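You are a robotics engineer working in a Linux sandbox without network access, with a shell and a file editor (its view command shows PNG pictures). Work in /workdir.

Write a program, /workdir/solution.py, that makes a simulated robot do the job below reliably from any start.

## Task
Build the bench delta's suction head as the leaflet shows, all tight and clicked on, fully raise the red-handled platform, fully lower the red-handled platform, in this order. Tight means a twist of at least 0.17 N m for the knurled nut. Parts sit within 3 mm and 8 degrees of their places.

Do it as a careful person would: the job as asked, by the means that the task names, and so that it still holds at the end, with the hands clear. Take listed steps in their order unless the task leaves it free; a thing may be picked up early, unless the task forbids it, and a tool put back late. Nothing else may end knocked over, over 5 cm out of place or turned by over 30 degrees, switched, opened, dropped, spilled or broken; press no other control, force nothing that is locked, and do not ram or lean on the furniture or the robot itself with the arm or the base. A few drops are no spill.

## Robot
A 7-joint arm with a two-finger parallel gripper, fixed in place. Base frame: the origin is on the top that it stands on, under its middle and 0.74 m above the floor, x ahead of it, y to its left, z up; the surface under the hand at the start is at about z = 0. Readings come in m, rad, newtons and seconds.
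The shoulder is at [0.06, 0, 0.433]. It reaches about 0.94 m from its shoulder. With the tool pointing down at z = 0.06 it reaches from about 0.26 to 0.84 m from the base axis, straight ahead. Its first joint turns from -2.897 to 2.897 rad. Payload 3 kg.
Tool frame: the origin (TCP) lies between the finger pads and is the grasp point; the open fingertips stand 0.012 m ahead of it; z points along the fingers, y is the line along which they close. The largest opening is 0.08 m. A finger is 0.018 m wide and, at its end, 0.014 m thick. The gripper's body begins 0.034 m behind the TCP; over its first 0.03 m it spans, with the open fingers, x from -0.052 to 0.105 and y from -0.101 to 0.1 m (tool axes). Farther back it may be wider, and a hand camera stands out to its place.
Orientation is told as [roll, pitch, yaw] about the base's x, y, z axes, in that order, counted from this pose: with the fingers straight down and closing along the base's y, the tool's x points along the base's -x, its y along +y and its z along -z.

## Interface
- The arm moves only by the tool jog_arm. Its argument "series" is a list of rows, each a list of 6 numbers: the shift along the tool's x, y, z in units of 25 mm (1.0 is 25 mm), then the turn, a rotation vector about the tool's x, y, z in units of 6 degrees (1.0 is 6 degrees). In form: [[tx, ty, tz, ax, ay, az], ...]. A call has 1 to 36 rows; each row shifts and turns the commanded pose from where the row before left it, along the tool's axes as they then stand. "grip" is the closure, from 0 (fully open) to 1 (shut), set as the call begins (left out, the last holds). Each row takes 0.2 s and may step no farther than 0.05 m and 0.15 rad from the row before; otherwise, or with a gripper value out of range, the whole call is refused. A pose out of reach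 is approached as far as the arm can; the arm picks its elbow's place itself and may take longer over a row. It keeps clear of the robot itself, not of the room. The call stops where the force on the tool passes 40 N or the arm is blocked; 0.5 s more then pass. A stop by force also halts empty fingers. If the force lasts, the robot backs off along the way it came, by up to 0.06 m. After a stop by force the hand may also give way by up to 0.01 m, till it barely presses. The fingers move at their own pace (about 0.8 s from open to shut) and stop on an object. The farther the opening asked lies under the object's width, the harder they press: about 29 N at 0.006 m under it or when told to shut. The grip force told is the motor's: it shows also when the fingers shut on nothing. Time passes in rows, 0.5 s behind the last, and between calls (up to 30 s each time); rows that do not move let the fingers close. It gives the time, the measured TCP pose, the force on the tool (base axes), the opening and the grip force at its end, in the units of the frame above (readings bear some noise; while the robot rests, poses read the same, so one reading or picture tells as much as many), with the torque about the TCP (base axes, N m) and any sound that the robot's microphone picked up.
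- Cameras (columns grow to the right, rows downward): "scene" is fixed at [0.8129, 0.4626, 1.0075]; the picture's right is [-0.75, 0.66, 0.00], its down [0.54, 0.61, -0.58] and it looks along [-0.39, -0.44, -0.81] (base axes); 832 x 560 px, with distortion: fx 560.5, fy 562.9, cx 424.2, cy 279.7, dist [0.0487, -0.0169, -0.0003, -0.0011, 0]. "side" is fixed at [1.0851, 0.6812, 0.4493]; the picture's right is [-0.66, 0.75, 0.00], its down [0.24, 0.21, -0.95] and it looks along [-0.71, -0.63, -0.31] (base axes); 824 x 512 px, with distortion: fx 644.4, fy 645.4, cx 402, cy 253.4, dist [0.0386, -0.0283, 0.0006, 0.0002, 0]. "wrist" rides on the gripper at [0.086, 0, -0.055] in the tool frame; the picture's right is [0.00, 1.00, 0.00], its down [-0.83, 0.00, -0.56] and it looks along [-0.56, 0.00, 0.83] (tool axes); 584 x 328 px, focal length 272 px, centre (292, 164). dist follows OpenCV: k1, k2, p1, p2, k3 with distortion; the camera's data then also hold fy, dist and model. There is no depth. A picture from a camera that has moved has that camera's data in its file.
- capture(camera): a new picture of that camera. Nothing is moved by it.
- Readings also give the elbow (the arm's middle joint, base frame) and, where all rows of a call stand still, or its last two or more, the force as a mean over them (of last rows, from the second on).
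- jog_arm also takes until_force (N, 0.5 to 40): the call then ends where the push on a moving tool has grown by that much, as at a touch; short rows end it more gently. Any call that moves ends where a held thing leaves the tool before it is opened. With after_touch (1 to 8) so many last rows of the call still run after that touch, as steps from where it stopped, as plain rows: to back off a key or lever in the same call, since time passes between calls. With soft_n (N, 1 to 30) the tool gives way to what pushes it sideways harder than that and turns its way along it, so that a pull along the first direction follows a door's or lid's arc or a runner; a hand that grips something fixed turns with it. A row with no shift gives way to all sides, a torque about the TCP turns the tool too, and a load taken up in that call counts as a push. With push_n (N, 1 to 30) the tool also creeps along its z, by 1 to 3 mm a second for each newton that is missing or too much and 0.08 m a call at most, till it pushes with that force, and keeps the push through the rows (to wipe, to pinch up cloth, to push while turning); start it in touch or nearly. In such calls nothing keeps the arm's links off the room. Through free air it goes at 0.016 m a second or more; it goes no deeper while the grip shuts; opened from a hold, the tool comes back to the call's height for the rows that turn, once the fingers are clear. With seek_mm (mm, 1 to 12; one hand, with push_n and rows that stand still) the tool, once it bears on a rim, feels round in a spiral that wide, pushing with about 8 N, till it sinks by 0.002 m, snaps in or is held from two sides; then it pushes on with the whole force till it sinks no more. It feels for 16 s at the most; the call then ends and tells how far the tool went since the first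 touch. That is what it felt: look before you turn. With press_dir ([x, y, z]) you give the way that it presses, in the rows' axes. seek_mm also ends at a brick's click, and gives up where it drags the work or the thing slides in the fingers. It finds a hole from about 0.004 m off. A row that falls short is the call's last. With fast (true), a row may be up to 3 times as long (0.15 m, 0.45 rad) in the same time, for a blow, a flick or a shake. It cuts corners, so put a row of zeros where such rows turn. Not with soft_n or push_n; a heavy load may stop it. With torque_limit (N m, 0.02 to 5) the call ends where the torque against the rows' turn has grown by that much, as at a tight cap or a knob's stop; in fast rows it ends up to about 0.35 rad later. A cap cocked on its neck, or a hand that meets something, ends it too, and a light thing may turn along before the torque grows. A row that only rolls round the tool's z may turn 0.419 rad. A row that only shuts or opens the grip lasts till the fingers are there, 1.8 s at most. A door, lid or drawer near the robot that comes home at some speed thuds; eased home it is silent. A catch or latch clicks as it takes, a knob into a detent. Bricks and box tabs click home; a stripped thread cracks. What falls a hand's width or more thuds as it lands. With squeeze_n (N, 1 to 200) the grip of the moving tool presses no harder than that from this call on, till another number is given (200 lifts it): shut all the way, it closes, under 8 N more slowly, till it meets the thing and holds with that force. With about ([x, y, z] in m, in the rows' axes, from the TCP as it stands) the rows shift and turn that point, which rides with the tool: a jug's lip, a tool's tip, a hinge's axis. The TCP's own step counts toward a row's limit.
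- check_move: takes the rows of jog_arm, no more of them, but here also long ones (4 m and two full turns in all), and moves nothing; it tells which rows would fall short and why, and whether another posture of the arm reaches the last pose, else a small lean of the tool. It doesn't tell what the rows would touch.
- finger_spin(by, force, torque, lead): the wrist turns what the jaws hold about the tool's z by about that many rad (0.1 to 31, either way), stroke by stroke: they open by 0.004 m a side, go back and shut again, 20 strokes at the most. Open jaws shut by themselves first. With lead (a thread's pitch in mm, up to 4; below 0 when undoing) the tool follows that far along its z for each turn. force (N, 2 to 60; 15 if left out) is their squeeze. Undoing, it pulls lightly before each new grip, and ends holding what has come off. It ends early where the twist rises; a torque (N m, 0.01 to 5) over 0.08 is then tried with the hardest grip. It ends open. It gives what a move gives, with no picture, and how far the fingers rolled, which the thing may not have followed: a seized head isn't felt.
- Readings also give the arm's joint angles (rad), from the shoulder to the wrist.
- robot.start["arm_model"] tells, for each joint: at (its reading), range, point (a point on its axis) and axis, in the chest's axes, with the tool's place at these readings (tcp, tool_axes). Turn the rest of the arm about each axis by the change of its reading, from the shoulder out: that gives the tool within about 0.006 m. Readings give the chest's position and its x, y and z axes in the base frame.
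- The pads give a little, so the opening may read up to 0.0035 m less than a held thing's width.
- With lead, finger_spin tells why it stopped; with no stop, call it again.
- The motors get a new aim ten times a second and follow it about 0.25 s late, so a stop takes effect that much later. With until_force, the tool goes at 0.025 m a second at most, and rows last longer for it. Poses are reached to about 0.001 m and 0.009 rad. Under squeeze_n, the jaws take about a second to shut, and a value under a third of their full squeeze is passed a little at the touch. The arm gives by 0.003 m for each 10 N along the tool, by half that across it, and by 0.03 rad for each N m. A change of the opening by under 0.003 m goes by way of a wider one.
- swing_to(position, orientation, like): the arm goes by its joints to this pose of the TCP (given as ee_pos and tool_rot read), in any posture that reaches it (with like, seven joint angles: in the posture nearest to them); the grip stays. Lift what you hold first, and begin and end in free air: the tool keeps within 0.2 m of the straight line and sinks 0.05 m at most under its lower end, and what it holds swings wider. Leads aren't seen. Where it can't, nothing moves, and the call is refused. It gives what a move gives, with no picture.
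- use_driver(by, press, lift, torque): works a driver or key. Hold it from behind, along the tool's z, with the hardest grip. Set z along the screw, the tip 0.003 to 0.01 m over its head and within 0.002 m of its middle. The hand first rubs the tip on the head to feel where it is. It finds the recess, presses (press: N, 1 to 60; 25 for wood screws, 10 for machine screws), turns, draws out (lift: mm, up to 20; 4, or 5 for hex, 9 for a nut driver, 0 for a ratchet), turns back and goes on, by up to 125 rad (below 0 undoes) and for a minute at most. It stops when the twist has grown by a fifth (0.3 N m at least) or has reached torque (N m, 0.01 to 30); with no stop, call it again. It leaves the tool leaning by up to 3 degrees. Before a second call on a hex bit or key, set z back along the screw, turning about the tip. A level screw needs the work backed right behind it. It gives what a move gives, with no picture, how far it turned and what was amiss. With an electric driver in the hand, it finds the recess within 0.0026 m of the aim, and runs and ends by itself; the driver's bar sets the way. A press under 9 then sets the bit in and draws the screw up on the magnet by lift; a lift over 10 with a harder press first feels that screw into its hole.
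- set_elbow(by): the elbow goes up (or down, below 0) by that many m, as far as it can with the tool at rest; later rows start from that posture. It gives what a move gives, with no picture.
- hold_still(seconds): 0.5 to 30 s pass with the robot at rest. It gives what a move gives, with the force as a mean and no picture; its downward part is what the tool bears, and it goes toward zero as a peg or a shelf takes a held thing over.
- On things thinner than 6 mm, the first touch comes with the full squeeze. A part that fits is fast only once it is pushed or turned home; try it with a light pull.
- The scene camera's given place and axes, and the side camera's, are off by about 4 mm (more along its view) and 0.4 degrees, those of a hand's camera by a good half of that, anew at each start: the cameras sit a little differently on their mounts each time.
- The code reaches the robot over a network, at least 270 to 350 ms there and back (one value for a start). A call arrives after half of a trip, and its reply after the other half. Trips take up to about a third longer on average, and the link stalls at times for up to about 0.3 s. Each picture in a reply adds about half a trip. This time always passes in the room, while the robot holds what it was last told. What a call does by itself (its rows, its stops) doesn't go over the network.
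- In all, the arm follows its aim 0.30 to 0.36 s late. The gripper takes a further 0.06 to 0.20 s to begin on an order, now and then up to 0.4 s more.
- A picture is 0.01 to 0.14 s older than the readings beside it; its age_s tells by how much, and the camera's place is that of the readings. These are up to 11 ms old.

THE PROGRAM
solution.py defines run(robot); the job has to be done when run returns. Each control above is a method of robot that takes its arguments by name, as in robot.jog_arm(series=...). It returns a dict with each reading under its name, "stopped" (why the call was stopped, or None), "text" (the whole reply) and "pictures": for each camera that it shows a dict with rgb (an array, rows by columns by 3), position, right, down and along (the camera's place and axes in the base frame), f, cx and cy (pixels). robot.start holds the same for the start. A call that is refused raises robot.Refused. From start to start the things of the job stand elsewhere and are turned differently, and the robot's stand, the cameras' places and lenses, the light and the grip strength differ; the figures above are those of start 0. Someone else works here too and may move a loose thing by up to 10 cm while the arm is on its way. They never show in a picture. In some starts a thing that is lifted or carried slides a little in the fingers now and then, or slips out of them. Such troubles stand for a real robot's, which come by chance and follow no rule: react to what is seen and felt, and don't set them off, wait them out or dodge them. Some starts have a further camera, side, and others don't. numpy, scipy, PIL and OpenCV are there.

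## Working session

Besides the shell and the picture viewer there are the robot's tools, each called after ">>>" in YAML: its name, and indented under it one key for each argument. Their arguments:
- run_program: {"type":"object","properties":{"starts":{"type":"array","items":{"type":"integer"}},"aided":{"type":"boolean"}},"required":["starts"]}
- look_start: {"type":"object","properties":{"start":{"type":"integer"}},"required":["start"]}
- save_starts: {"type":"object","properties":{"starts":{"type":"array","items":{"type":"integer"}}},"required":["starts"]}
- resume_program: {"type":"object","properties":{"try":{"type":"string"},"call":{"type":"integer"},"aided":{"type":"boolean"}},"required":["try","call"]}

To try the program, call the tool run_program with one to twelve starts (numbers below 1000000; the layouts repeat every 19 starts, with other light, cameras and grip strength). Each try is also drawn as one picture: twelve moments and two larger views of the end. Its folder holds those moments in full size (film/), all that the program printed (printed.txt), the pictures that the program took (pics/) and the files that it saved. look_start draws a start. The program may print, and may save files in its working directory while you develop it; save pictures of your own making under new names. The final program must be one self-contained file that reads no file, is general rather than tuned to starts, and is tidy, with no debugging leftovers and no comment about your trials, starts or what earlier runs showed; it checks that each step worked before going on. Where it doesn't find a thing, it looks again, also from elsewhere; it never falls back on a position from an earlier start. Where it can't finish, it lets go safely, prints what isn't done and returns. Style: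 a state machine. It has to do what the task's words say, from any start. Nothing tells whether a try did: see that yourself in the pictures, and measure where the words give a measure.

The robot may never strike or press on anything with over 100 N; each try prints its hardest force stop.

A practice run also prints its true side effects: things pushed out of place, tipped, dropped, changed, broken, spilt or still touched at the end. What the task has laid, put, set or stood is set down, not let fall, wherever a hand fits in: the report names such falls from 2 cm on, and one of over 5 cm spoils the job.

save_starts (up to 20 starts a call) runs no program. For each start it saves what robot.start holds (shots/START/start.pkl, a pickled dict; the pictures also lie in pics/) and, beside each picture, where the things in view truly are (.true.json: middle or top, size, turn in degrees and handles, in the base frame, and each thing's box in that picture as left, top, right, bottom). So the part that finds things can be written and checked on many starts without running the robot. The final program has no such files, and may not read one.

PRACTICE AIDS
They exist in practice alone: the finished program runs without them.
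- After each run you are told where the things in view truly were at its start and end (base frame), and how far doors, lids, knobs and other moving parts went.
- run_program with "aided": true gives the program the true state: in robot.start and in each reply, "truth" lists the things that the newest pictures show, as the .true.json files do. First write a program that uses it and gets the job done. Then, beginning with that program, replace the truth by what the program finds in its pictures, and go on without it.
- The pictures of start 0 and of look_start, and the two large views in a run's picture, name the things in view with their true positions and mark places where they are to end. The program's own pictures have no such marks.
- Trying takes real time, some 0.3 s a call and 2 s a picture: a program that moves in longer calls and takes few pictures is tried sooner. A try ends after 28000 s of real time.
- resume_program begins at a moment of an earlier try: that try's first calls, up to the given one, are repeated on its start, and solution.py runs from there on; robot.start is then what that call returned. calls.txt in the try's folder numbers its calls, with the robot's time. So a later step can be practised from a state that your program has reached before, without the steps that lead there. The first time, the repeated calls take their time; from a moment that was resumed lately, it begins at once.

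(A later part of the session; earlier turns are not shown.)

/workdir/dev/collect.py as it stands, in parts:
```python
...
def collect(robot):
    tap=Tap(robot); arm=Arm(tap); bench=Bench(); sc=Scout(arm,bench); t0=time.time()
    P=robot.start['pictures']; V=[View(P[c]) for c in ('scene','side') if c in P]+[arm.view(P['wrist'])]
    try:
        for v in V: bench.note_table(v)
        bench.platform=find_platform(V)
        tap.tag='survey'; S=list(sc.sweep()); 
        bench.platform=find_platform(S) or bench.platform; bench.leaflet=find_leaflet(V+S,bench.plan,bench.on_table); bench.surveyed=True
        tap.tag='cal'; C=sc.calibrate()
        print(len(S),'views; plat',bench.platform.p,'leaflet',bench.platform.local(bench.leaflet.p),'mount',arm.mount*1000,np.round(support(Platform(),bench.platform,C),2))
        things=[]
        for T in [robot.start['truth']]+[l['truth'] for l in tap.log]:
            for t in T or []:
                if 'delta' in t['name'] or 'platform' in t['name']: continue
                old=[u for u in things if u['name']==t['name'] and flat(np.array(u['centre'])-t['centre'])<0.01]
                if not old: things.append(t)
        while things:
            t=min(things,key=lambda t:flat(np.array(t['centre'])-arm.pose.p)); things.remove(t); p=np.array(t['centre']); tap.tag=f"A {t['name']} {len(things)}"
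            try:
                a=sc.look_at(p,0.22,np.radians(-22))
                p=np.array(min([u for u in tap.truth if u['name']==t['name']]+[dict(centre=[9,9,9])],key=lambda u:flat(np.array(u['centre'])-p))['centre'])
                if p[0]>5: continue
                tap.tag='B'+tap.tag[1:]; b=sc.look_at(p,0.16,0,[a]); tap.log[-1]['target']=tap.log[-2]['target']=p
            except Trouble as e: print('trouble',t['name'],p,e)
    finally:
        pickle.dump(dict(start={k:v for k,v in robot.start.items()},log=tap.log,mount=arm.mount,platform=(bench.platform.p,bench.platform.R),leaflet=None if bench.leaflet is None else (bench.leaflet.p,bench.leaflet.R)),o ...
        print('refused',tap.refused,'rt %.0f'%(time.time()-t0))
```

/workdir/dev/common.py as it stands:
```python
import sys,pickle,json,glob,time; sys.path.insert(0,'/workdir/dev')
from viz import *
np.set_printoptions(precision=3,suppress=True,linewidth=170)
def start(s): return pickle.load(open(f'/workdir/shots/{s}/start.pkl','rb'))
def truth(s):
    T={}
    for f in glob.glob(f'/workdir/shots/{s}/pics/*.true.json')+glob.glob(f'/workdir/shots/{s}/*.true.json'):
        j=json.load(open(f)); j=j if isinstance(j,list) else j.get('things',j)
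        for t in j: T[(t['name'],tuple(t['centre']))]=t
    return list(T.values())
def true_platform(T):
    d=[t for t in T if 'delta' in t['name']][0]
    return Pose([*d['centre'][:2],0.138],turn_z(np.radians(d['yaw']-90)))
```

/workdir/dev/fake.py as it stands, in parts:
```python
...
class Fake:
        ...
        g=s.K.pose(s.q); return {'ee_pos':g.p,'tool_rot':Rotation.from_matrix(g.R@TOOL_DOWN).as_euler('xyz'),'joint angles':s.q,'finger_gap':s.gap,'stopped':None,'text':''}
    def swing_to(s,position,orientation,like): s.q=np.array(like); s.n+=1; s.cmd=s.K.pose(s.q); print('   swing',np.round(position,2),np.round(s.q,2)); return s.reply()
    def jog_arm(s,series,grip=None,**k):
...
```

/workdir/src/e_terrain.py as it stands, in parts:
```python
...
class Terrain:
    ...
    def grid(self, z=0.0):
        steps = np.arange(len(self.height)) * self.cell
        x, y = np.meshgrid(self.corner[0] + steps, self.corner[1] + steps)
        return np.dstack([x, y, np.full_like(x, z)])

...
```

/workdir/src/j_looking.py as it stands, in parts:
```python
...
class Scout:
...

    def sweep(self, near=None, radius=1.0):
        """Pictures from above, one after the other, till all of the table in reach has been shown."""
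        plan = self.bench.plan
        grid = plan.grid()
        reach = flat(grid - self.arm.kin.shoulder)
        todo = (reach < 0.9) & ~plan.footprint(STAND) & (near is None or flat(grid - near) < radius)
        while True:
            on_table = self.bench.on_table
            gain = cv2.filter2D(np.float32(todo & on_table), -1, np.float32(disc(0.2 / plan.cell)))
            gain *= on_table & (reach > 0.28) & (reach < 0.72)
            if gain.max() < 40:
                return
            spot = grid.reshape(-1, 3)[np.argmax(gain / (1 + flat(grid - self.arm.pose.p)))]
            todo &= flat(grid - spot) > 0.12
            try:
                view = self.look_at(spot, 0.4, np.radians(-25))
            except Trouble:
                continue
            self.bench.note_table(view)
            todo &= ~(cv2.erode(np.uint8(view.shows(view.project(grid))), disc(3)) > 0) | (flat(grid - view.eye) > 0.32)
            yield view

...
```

```bash
cd /workdir; cat v/all.txt | head -60; cat dev/mech.py | head -150
```

```text
0 [0.2779, 0.3968, 0.4356] [0.0, 0.0, 0.0] {'scene': ((560, 832, 3), [0.81, 0.46, 1.01], 560.5), 'wrist': ((328, 584, 3), [0.19, 0.4, 0.49], 271.8), 'side': ((512, 824, 3), [1.09, 0.68, 0.45], 644.4)}
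1 [0.4226, -0.2924, 0.3469] [0.0, 0.0, 0.0] {'scene': ((560, 832, 3), [0.75, 0.55, 0.91], 581.5), 'wrist': ((328, 584, 3), [0.34, -0.29, 0.4], 271.8), 'side': ((512, 824, 3), [1.05, 0.66, 0.38], 689.6)}
2 [0.4369, -0.1531, 0.4216] [0.0, 0.0, 0.0] {'scene': ((560, 832, 3), [1.1, 0.58, 1.07], 752.5), 'wrist': ((328, 584, 3), [0.35, -0.15, 0.48], 271.8), 'side': ((512, 824, 3), [0.99, 0.58, 0.43], 689.6)}
3 [0.4205, -0.0036, 0.4002] [0.0, 0.0, 0.0] {'scene': ((560, 832, 3), [0.98, 0.41, 0.8], 681.8), 'wrist': ((328, 584, 3), [0.34, -0.0, 0.45], 271.8), 'side': ((512, 824, 3), [1.07, -0.9, 0.57], 689.6)}
4 [0.4703, 0.3037, 0.3465] [0.0, 0.0, 0.0] {'scene': ((560, 832, 3), [0.65, -0.69, 0.96], 692.8), 'wrist': ((328, 584, 3), [0.38, 0.3, 0.4], 271.8), 'side': ((512, 824, 3), [1.2, -0.59, 0.58], 689.6)}
5 [0.4687, 0.0312, 0.3501] [0.0, 0.0, 0.0] {'scene': ((560, 832, 3), [0.52, 1.0, 0.71], 700.8), 'wrist': ((328, 584, 3), [0.38, 0.03, 0.4], 271.8), 'side': ((512, 824, 3), [1.6, -0.4, 0.74], 689.6)}
6 [-0.021, 0.4228, 0.4063] [0.0, 0.0, 0.0] {'scene': ((560, 832, 3), [-0.11, 0.88, 0.94], 671.0), 'wrist': ((328, 584, 3), [-0.11, 0.42, 0.46], 271.8), 'side': ((512, 824, 3), [-0.66, 1.17, 0.55], 689.6)}
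7 [0.4537, 0.1835, 0.3661] [0.0, 0.0, 0.0] {'scene': ((560, 832, 3), [0.1, 1.41, 0.9], 752.5), 'wrist': ((328, 584, 3), [0.37, 0.18, 0.42], 271.8), 'side': ((512, 824, 3), [1.29, -0.07, 0.38], 689.6)}
8 [0.3461, 0.3261, 0.3642] [0.0, 0.0, 0.002] {'scene': ((560, 832, 3), [1.14, -0.02, 0.93], 646.2), 'wrist': ((328, 584, 3), [0.26, 0.33, 0.42], 271.8), 'side': ((512, 824, 3), [0.11, 0.97, 0.57], 572.5)}
9 [0.36, -0.3253, 0.4324] [0.0, 0.0, 0.0] {'scene': ((560, 832, 3), [0.74, 0.38, 0.99], 594.1), 'wrist': ((328, 584, 3), [0.27, -0.32, 0.49], 271.8), 'side': ((512, 824, 3), [0.99, 0.59, 0.48], 675.1)}
10 [0.465, -0.1378, 0.3592] [0.0, 0.0, 0.0] {'scene': ((560, 832, 3), [0.73, -0.81, 1.02], 729.1), 'wrist': ((328, 584, 3), [0.38, -0.14, 0.41], 271.8), 'side': ((512, 824, 3), [1.14, 0.92, 0.48], 689.6)}
11 [0.3932, 0.2842, 0.3607] [0.0, 0.0, 0.0] {'scene': ((560, 832, 3), [0.4, 0.92, 0.76], 675.4), 'wrist': ((328, 584, 3), [0.31, 0.28, 0.41], 271.8), 'side': ((512, 824, 3), [1.6, -0.12, 0.55], 663.0)}
12 [0.3495, -0.366, 0.3444] [0.0, 0.0, 0.0] {'scene': ((560, 832, 3), [0.36, -1.26, 1.2], 752.5), 'wrist': ((328, 584, 3), [0.26, -0.37, 0.4], 271.8), 'side': ((512, 824, 3), [0.53, -1.27, 0.49], 633.5)}
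13 [0.4176, -0.2472, 0.3571] [0.0, 0.0, 0.0] {'scene': ((560, 832, 3), [-0.15, -1.24, 0.7], 669.0), 'wrist': ((328, 584, 3), [0.33, -0.25, 0.41], 271.8), 'side': ((512, 824, 3), [1.41, -0.38, 0.67], 689.6)}
14 [0.2253, 0.4167, 0.3669] [0.0, 0.0, 0.0] {'scene': ((560, 832, 3), [1.14, 0.69, 0.89], 726.3), 'wrist': ((328, 584, 3), [0.14, 0.42, 0.42], 271.8), 'side': ((512, 824, 3), [-0.27, 1.08, 0.53], 689.6)}
15 [0.3602, -0.2345, 0.4217] [0.0, 0.0, 0.0] {'scene': ((560, 832, 3), [0.92, 0.52, 0.72], 654.1), 'wrist': ((328, 584, 3), [0.27, -0.23, 0.48], 271.8), 'side': ((512, 824, 3), [1.1, -0.86, 0.43], 689.6)}
16 [0.1737, 0.3664, 0.3775] [0.0, 0.0, 0.0] {'scene': ((560, 832, 3), [0.26, 1.25, 0.94], 752.5), 'wrist': ((328, 584, 3), [0.09, 0.37, 0.43], 271.8), 'side': ((512, 824, 3), [1.42, -0.32, 0.4], 689.6)}
17 [0.4184, -0.2452, 0.4089] [0.0, 0.0, 0.0] {'scene': ((560, 832, 3), [0.07, -1.19, 0.93], 732.8), 'wrist': ((328, 584, 3), [0.33, -0.25, 0.46], 271.8), 'side': ((512, 824, 3), [1.12, -0.41, 0.36], 689.6)}
18 [0.4192, -0.1724, 0.3671] [0.0, 0.0, 0.0] {'scene': ((560, 832, 3), [0.89, -0.85, 0.78], 727.5), 'wrist': ((328, 584, 3), [0.33, -0.17, 0.42], 271.8), 'side': ((512, 824, 3), [0.77, 0.72, 0.56], 642.9)}
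0
    bench delta [0.36, -0.085, 0.035] [0.242, 0.211, 0.069] 90.0 0   
    star gasket [0.449, -0.375, 0.023] [0.113, 0.102, 0.005] 89.0 0   
    star manifold [0.314, -0.412, 0.014] [0.113, 0.102, 0.012] 68.0 0   
    brass filter [0.284, 0.16, 0.015] [0.018, 0.018, 0.014] 33.0 0   
    brass filter [0.338, 0.284, 0.007] [0.018, 0.018, 0.014] -101.0 0   
    brass filter [0.273, 0.264, 0.015] [0.018, 0.018, 0.014] -37.0 0   
    blue ejector [0.19, 0.319, 0.007] [0.027, 0.027, 0.014] -118.0 0   
    knurled nut [0.504, 0.017, 0.007] [0.024, 0.024, 0.013] -147.0 0   
    knurled nut [0.544, 0.333, 0.007] [0.024, 0.024, 0.013] -57.0 0   
    knurled nut [0.267, 0.203, 0.015] [0.024, 0.024, 0.013] 126.0 0   
    knurled nut [0.543, 0.172, 0.007] [0.024, 0.024, 0.013] -101.0 0   
    small suction cup [0.546, 0.257, 0.014] [0.03, 0.029, 0.028] 3.0 0   
    small suction cup [0.394, 0.167, 0.022] [0.03, 0.029, 0.028] 32.0 0   
    small suction cup [0.349, 0.334, 0.014] [0.03, 0.029, 0.028] -5.0 0   
    white muffler [0.501, 0.161, 0.019] [0.016, 0.016, 0.022] 149.0 0   
    red-handled platform [0.373, -0.085, 0.137] None None None [[0.456, -0.085, 0.142]] 0.0001 [0.0, 0.06]
1
    bench delta [0.31, -0.135, 0.035] [0.242, 0.211, 0.069] 90.0 0   
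    star gasket [0.42, -0.377, 0.023] [0.113, 0.102, 0.005] 89.0 0   
    star manifold [0.285, -0.374, 0.026] [0.113, 0.102, 0.012] 89.0 0   
    brass filter [0.5, 0.162, 0.007] [0.018, 0.018, 0.014] 110.0 0   
    brass filter [0.373, 0.137, 0.015] [0.018, 0.018, 0.014] 169.0 0   
    brass filter [0.253, 0.214, 0.015] [0.018, 0.018, 0.014] 25.0 0   
    blue ejector [0.214, 0.288, 0.007] [0.027, 0.027, 0.014] -142.0 0   
    knurled nut [0.362, 0.205, 0.015] [0.024, 0.024, 0.013] -106.0 0   
    knurled nut [0.303, 0.293, 0.007] [0.024, 0.024, 0.013] 65.0 0   
    knurled nut [0.481, 0.286, 0.007] [0.024, 0.024, 0.013] -168.0 0   
    knurled nut [0.508, 0.115, 0.007] [0.024, 0.024, 0.013] -39.0 0   
    small suction cup [0.363, 0.278, 0.014] [0.03, 0.029, 0.028] 62.0 0   
    small suction cup [0.387, 0.075, 0.022] [0.03, 0.029, 0.028] 59.0 0   
    small suction cup [0.306, 0.076, 0.022] [0.03, 0.029, 0.028] -94.0 0   
    white muffler [0.25, 0.094, 0.019] [0.016, 0.016, 0.022] -76.0 0   
    red-handled platform [0.323, -0.135, 0.137] None None None [[0.406, -0.135, 0.142]] 0.0001 [0.0, 0.06]
2
    bench delta [0.31, -0.185, 0.035] [0.242, 0.211, 0.069] 90.0 0   
    star gasket [0.387, -0.482, 0.023] [0.113, 0.102, 0.005] 80.0 0   
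    star manifold [0.254, -0.458, 0.026] [0.113, 0.102, 0.012] 80.0 0   
    brass filter [0.24, 0.238, 0.007] [0.018, 0.018, 0.014] 46.0 0   
    brass filter [0.24, 0.178, 0.008] [0.018, 0.018, 0.014] -15.0 90   
    brass filter [0.464, -0.088, 0.007] [0.018, 0.018, 0.014] 146.0 0   
import sys,time,pickle; sys.path.insert(0,'/workdir/dev')
from viz import *
np.set_printoptions(precision=4,suppress=True,linewidth=160)
D=np.radians
SKIP=('text','truth','arm_model','chest axes','chest position','pictures','elbow','joint angles',"joints allow a turn about the tool's z of",'taken','stops so far')
def rows(a,b,step=0.045,tn=0.14):
    rv=rotvec_of(a.R.T@b.R); n=max(1,int(np.ceil(max(np.linalg.norm(b.p-a.p)/step,np.linalg.norm(rv)/tn))))
    out=[];R=a.R
    for i in range(n):
        out.append([float(v) for v in list(R.T@(b.p-a.p)/n/0.025)+list(rv/n/D(6))]); R=R@turn(rv/n)
    return out
class M:
    def __init__(s,robot,mount=(-0.0014,0.0001,0.0055,-0.0061,0.0006,0.0016,0)):
        s.robot=robot; s.r=robot.start; s.cmd=pose_of(s.r); s.n=0; s.k=1; s.mount=np.array(mount,float); s.log=[]; s.truth=s.r.get('truth'); s.cit=None
    @property
    def pose(s): return pose_of(s.r)
    def call(s,name,show=True,**k):
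        t=time.time(); r=getattr(s.robot,name)(**k); s.n+=1
        if 'ee_pos' in r: s.r=r
        if r.get('truth'): s.truth=r['truth']
        if show or r.get('stopped'):
            print(s.n,name,{a:b for a,b in k.items() if a!='series'},'rt%.0f'%(time.time()-t),' '.join(f'{a}={str(b)[:260]}' for a,b in r.items() if a not in SKIP and b is not None and not a.startswith('stopped in')).replace('wrist_force','F').replace('finger_',''),flush=True)
        return r
    def go(s,p,R=None,step=0.045,tn=0.14,tail=0,show=False,**k):
        g=Pose(p,s.cmd.R if R is None else R); se=rows(s.cmd,g,step,tn)+[[0]*6]*tail
        if len(se)>36:
            s.call('jog_arm',show,series=se[:-36],**k); se=se[-36:]
        r=s.call('jog_arm',show or bool(set(k)-{'grip'}),series=se,**k)
        if r['stopped'] or set(k)&{'soft_n','push_n'}: s.sync()
        else:
            s.cmd=g
            if np.linalg.norm(r['wrist_force'])<2:
                s.k+=1; m=s.pose; s.cmd=Pose(g.p+(m.p-g.p)/s.k,turn(rotvec_of(m.R@g.R.T)/s.k)@g.R)
        return r
    def sync(s): s.cmd=s.pose; s.k=1
    def rel(s,d,**k): return s.go(s.cmd.p+d,**k)
    def grip(s,gap,show=True,**k): return s.call('jog_arm',show,series=[[0]*6],grip=float(np.clip(1-gap/0.08,0,1)),**k)
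    def cap(s,tag='',c='wrist'):
        x=s.call('capture',False,camera=c); P=x['pictures'][c]
        s.log.append(dict(P,cam=c,tag=tag,truth=x.get('truth'),reading={k:v for k,v in s.r.items() if k not in('truth','pictures')}))
        cv2.imwrite(f'c{len(s.log)-1:03d}_{tag}.png',P['rgb'][...,::-1]); pickle.dump(s.log,open('log.pkl','wb'))
        if c!='wrist': return View(P)
        if s.cit is None: s.cit=Pose([0.0863,-0.0003,-0.0542],TOOL_DOWN@np.array([[0.0018,1,-0.001],[0.8262,-0.001,0.5635],[0.5635,-0.0018,-0.8262]]).T)
        return View(P,s.mount,View(P).given@s.cit.inverse(),s.r['finger_gap'])
    def tr(s,name,near=None):
        s.call('check_move',False,series=[[0]*6])
        T=[t for t in s.truth if name in t['name']]
        if near is not None: T=[min(T,key=lambda t:np.linalg.norm(np.array(t['centre'])-near))]
        for t in T: print('    TRUTH',{k:v for k,v in t.items() if k not in('size','box','moves','axis')})
        return T
    def show(s,v,items,name): cv2.imwrite(name+'.png',draw(v,items,2))
PLAT=Pose([0.35955,-0.08568,0.1372],turn_z(-0.001))
def pick(b,kind,name,near,yaw=0,dx=0,low=0.0015,gap=0.045):
    sh=SHAPES[kind]; t=b.tr(name,np.array(near))[0]; S=Pose(t['centre']); R=tool_axes(yaw)
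    b.go(vec(*b.cmd.p[:2],max(b.cmd.p[2],0.25)))
    b.go(vec(*S.p[:2],0.24),R,grip=1-gap/0.08); b.go(S.p+UP*0.07,R)
    t=b.tr(name,np.array(near))[0]
    if flat(S.p-t['centre'])>0.003: S=Pose(t['centre']); b.go(S.p+UP*0.07,R)
    S.p[2]=t['foot_top_z'][0]+sh.height/2-0.0008
    v=b.cap(kind); _,S=slide(sh,S,v,0.006); S=fit(sh,S,[v],[0.003,0.003,0,0,0,0],(3,2,1.5))
    b.go(S.p+UP*(0.012+low-sh.height/2)-R[:,0]*dx,R,step=0.015); print('pre',(b.pose.inverse()@S).p*1000); b.grip(0,False); print('gap',b.r['finger_gap'],b.r['grip_force'],b.r['wrist_force'])
    H=b.pose.inverse()@S; H.p[:2]=0; H.R=TOOL_DOWN.T
    b.rel(UP*0.03,step=0.01); b.go(vec(*b.cmd.p[:2],0.24))
    return H
def inhand(b,kind,H):
    sh=SHAPES[kind]; v=b.cap('held_'+kind); Q=fit(sh,v.tool@H,[v],[0.002,0.001,0.001,0.0,0.03,0],(5,4,3,2,1.5),axes=v.tool.R); H=v.tool.inverse()@Q
    print('in hand',H.p*1000,'axis',H.axis,np.round(support(sh,Q,[v]),2)); cv2.imwrite(f'o{len(b.log):03d}.png',draw(v,[(sh,Q)],3,(400,360))); return H
def put(b,kind,H,i,yaw,seat,release=True):
    sh=SHAPES[kind]; top=PLAT.world(Platform.studs[i])+UP*STUD_LENGTH; R=tool_axes(yaw)
    at=lambda z: top+UP*(z+sh.height/2)-R@H.p
    b.go(at(0.02),R); H=inhand(b,kind,H); b.go(at(0.004),R,step=0.005); print('err',(b.pose.p-at(0.004))*1000)
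    r=b.go(at(seat-STUD_LENGTH-0.002),R,step=0.002,until_force=5); print('bottom rel top',(b.pose.p-at(0))*1000)
    if release: b.grip(2*sh.radius+0.012,False); b.go(at(0.03),R,step=0.02); b.tr(kind,top)
    return at

from d_kinematics import *
def euler(R): return [float(v) for v in Rotation.from_matrix(R@TOOL_DOWN.T).as_euler('xyz')]
def best_q(K,goals,q0=None):
    Q=np.array([K.postures(g) for g in goals]); ok=~np.isnan(Q).any(axis=(0,2)); 
    if not ok.any(): return None,1e9
    Q=Q[:,ok]; q=Q[0]; pts=K.chain(q)[2]
    c=(0.02/np.maximum(K.room(Q),1e-3)).sum(2).max(0)+3*(pts[:,3,2].max()-pts[:,3,2])+0.15*abs(q[:,2])+abs(Q[0]-Q[-1]).max(1)*0.3+0.05*abs(q[:,4])
    if q0 is not None: c+=0.03*abs(q-q0).max(1)
    i=c.argmin(); return q[i],c[i]
def swing(b,q,show=True):
    g=b.K.pose(q); t0=b.r['time_s']
    try: r=b.call('swing_to',False,position=[float(v) for v in g.p],orientation=euler(g.R),like=[float(v) for v in q])
    except b.robot.Refused as e: print('REFUSED',e); return False
    b.cmd=g; b.k=1
    if show: print('swing dt %.1f'%(r['time_s']-t0),'q',np.round(q,2),'dq',np.round(np.array(r['joint angles'])-q,2),'dp',np.round((b.pose.p-g.p)*1000,1),r['stopped'] or '')
    return True

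def best_q(K,goals,q0=None):
    Q=np.array([K.postures(g) for g in goals]); ok=~np.isnan(Q).any(axis=(0,2)); 
    if not ok.any(): return None,1e9
    Q=Q[:,ok]; q=Q[0]; pts=K.chain(q)[2]
    side=np.cross(unit((goals[0].p-K.shoulder)*vec(1,1,0)),UP); el=pts[:,3]-K.shoulder
    c=(0.02/np.maximum(K.room(Q),1e-3)).sum(2).max(0)+3*abs(el@side)+3*np.maximum(0,-el[:,2])+0.1*abs(q[:,2])+abs(Q[0]-Q[-1]).max(1)*0.2+0.08*abs(q[:,4])+0.3*(abs(q[:,6]+0.785)>2.0)
    if q0 is not None: c+=0.03*abs(q-q0).max(1)
    i=c.argmin(); return q[i],c[i]
def to(b,p,yaws=np.arange(0,360,20),low=0.04,lean=0,off=np.zeros(3),show=False):
    c=[best_q(b.K,[Pose(p-R@off,R),Pose(p-R@off-UP*low,R)],np.array(b.r['joint angles'])) for R in [tool_axes(y,lean) for y in D(yaws)]]
    q=min(c,key=lambda x:x[1])[0]; swing(b,q,show); return q
def raise_(b,z=0.33):
    q=np.array(b.r['joint angles'])
    if b.cmd.p[2]<z-0.02:
        p=b.cmd.p.copy(); d=(p-b.K.shoulder)*vec(1,1,0); p=b.K.shoulder*vec(1,1,0)+unit(d)*max(flat(d),0.34); p[2]=z
        Q=b.K.postures(Pose(p,b.cmd.R)); Q=Q[~np.isnan(Q[:,0])]
        swing(b,Q[np.linalg.norm(Q-q,axis=1).argmin()],False)
def over(b,p,z=0.33):
    d=(vec(*p)-b.K.shoulder)*vec(1,1,0); p=b.K.shoulder*vec(1,1,0)+unit(d)*max(flat(d),0.34); p[2]=z; to(b,p,[np.degrees(bearing(d))+45],0)
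def pick(b,kind,name,near,yaws,dx=0,low=0.0015,gap=0.045):
    sh=SHAPES[kind]; raise_(b); b.grip(gap,False); over(b,near); t=b.tr(name,np.array(near))[0]; S=Pose(t['centre'])
    to(b,S.p+UP*0.07,yaws,0.07); R=b.cmd.R
    t=b.tr(name,np.array(near))[0]
    if flat(S.p-t['centre'])>0.003: S=Pose(t['centre']); b.go(S.p+UP*0.07,R)
    S.p[2]=t['foot_top_z'][0]+sh.height/2-0.0008
    v=b.cap(kind); _,S=slide(sh,S,v,0.006); S=fit(sh,S,[v],[0.003,0.003,0,0,0,0],(3,2,1.5))
    b.go(S.p+UP*(0.012+low-sh.height/2)-R[:,0]*dx,R,step=0.015); print('pre',(b.pose.inverse()@S).p*1000); b.grip(0,False); print('gap',b.r['finger_gap'],b.r['grip_force'],b.r['wrist_force'])
    H=b.pose.inverse()@S; H.p[:2]=0; H.R=TOOL_DOWN.T
    b.rel(UP*0.06,step=0.015)
    return H
def put(b,kind,H,i,seat,release=True,hover=0.02):
    sh=SHAPES[kind]; top=PLAT.world(Platform.studs[i])+UP*STUD_LENGTH
    raise_(b); over(b,top); q=to(b,top+UP*(hover+sh.height/2),low=0.05,off=H.p,show=True); R=b.cmd.R
    at=lambda z: top+UP*(z+sh.height/2)-R@H.p
    H=inhand(b,kind,H); b.go(at(0.004),R,step=0.005); print('err',(b.pose.p-at(0.004))*1000)
    r=b.go(at(seat-STUD_LENGTH-0.002),R,step=0.002,until_force=5); print('bottom rel top',(b.pose.p-at(0))*1000)
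    if release: b.grip(2*sh.radius+0.012,False); b.go(at(0.02),R,step=0.02); b.tr(kind,top)
    return at

def pick2(b,kind,name,near,yaws,dx=0,low=0.0015,gap=0.045):
    for k in range(3):
        H=pick(b,kind,name,near,yaws,dx,low,gap)
        if b.r['finger_gap']>0.008: return H
        near=b.tr(name,np.array(near))[0]['centre']
def hover(b,kind,H,i,yaws=np.arange(0,360,20),h=0.02):
    sh=SHAPES[kind]; top=PLAT.world(Platform.studs[i])+UP*STUD_LENGTH
    raise_(b); over(b,top); q=to(b,top+UP*(h+sh.height/2),yaws,low=0.05,off=H.p,show=True); R=b.cmd.R
    H=inhand(b,kind,H)
    return lambda z: top+UP*(z+sh.height/2)-R@H.p
```

View /workdir/start0/pics/000_scene.png

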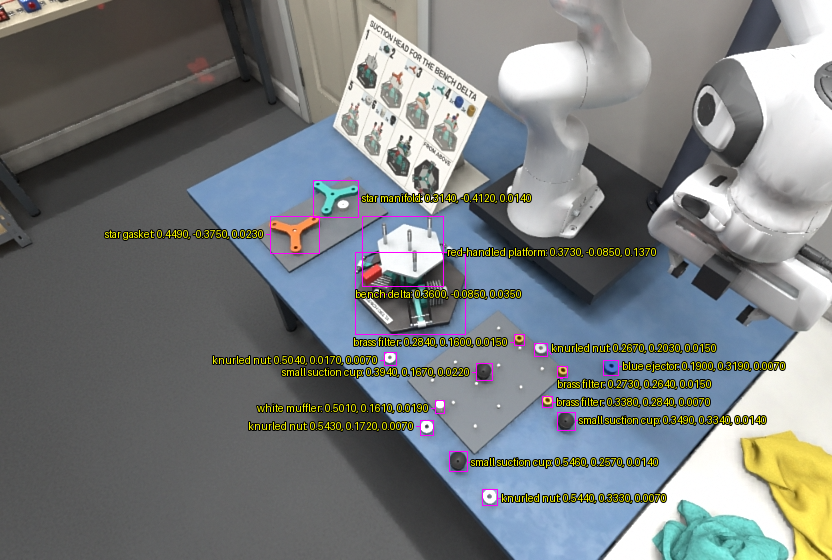

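```bash
cd /workdir; python - <<'E'
import re
s=open('src/j_looking.py').read()
s=s.replace('''    def sweep(self, near=None, radius=1.0):''','''    def sweep(self, near=None, radius=1.0, least=40):''')
s=s.replace('''            gain *= on_table & (reach > 0.28) & (reach < 0.72)
            if gain.max() < 40:''','''            gain *= on_table & (reach > 0.28) & (reach < 0.72) & (grid[..., 0] > 0.06 - 0.5 * reach)
            if gain.max() < least:''')
open('src/j_looking.py','w').write(s)
s=open('dev/collect.py').read()
s=s.replace("S=list(sc.sweep()); ","S=list(sc.sweep(bench.platform.p,0.58,120)); ")
open('dev/collect.py','w').write(s)
s=open('dev/fake.py').read()
s=s.replace("sc.sweep()","sc.sweep(bench.platform.p,0.58,120)").replace("print('   swing',np.round(position,2),np.round(s.q,2)); ","")
open('dev/fake.py','w').write(s)
E
for n in 0 9 12; do python dev/fake.py $n | grep view; echo; done
```

```text
view [0.274 0.247 0.434] 0.34031057357788086
view [ 0.284 -0.168  0.434] 0.6899919509887695
view [ 0.388 -0.434  0.434] 1.0171210765838623
view [-0.003 -0.252  0.434] 1.3474977016448975
view [ 0.52  -0.026  0.434] 1.6382880210876465
view [0.27  0.023 0.434] 1.9637081623077393
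view [0.421 0.241 0.434] 2.2933332920074463
view [0.067 0.21  0.434] 2.623734951019287

view [ 0.291 -0.345  0.434] 0.36165356636047363
view [-0.023 -0.342  0.434] 0.6991305351257324
view [0.278 0.117 0.434] 1.0468719005584717
view [ 0.239 -0.573  0.434] 1.4252045154571533
view [-0.046 -0.189  0.434] 1.7785799503326416
view [0.047 0.464 0.502] 2.714716672897339

view [ 0.323 -0.288  0.434] 0.34107398986816406
view [0.295 0.094 0.434] 0.6650426387786865
view [ 0.66  -0.063  0.434] 1.0001003742218018
view [ 0.492 -0.491  0.434] 1.3594095706939697
view [ 0.12  -0.203  0.434] 1.707205057144165
view [ 0.693 -0.345  0.434] 2.0452537536621094
```

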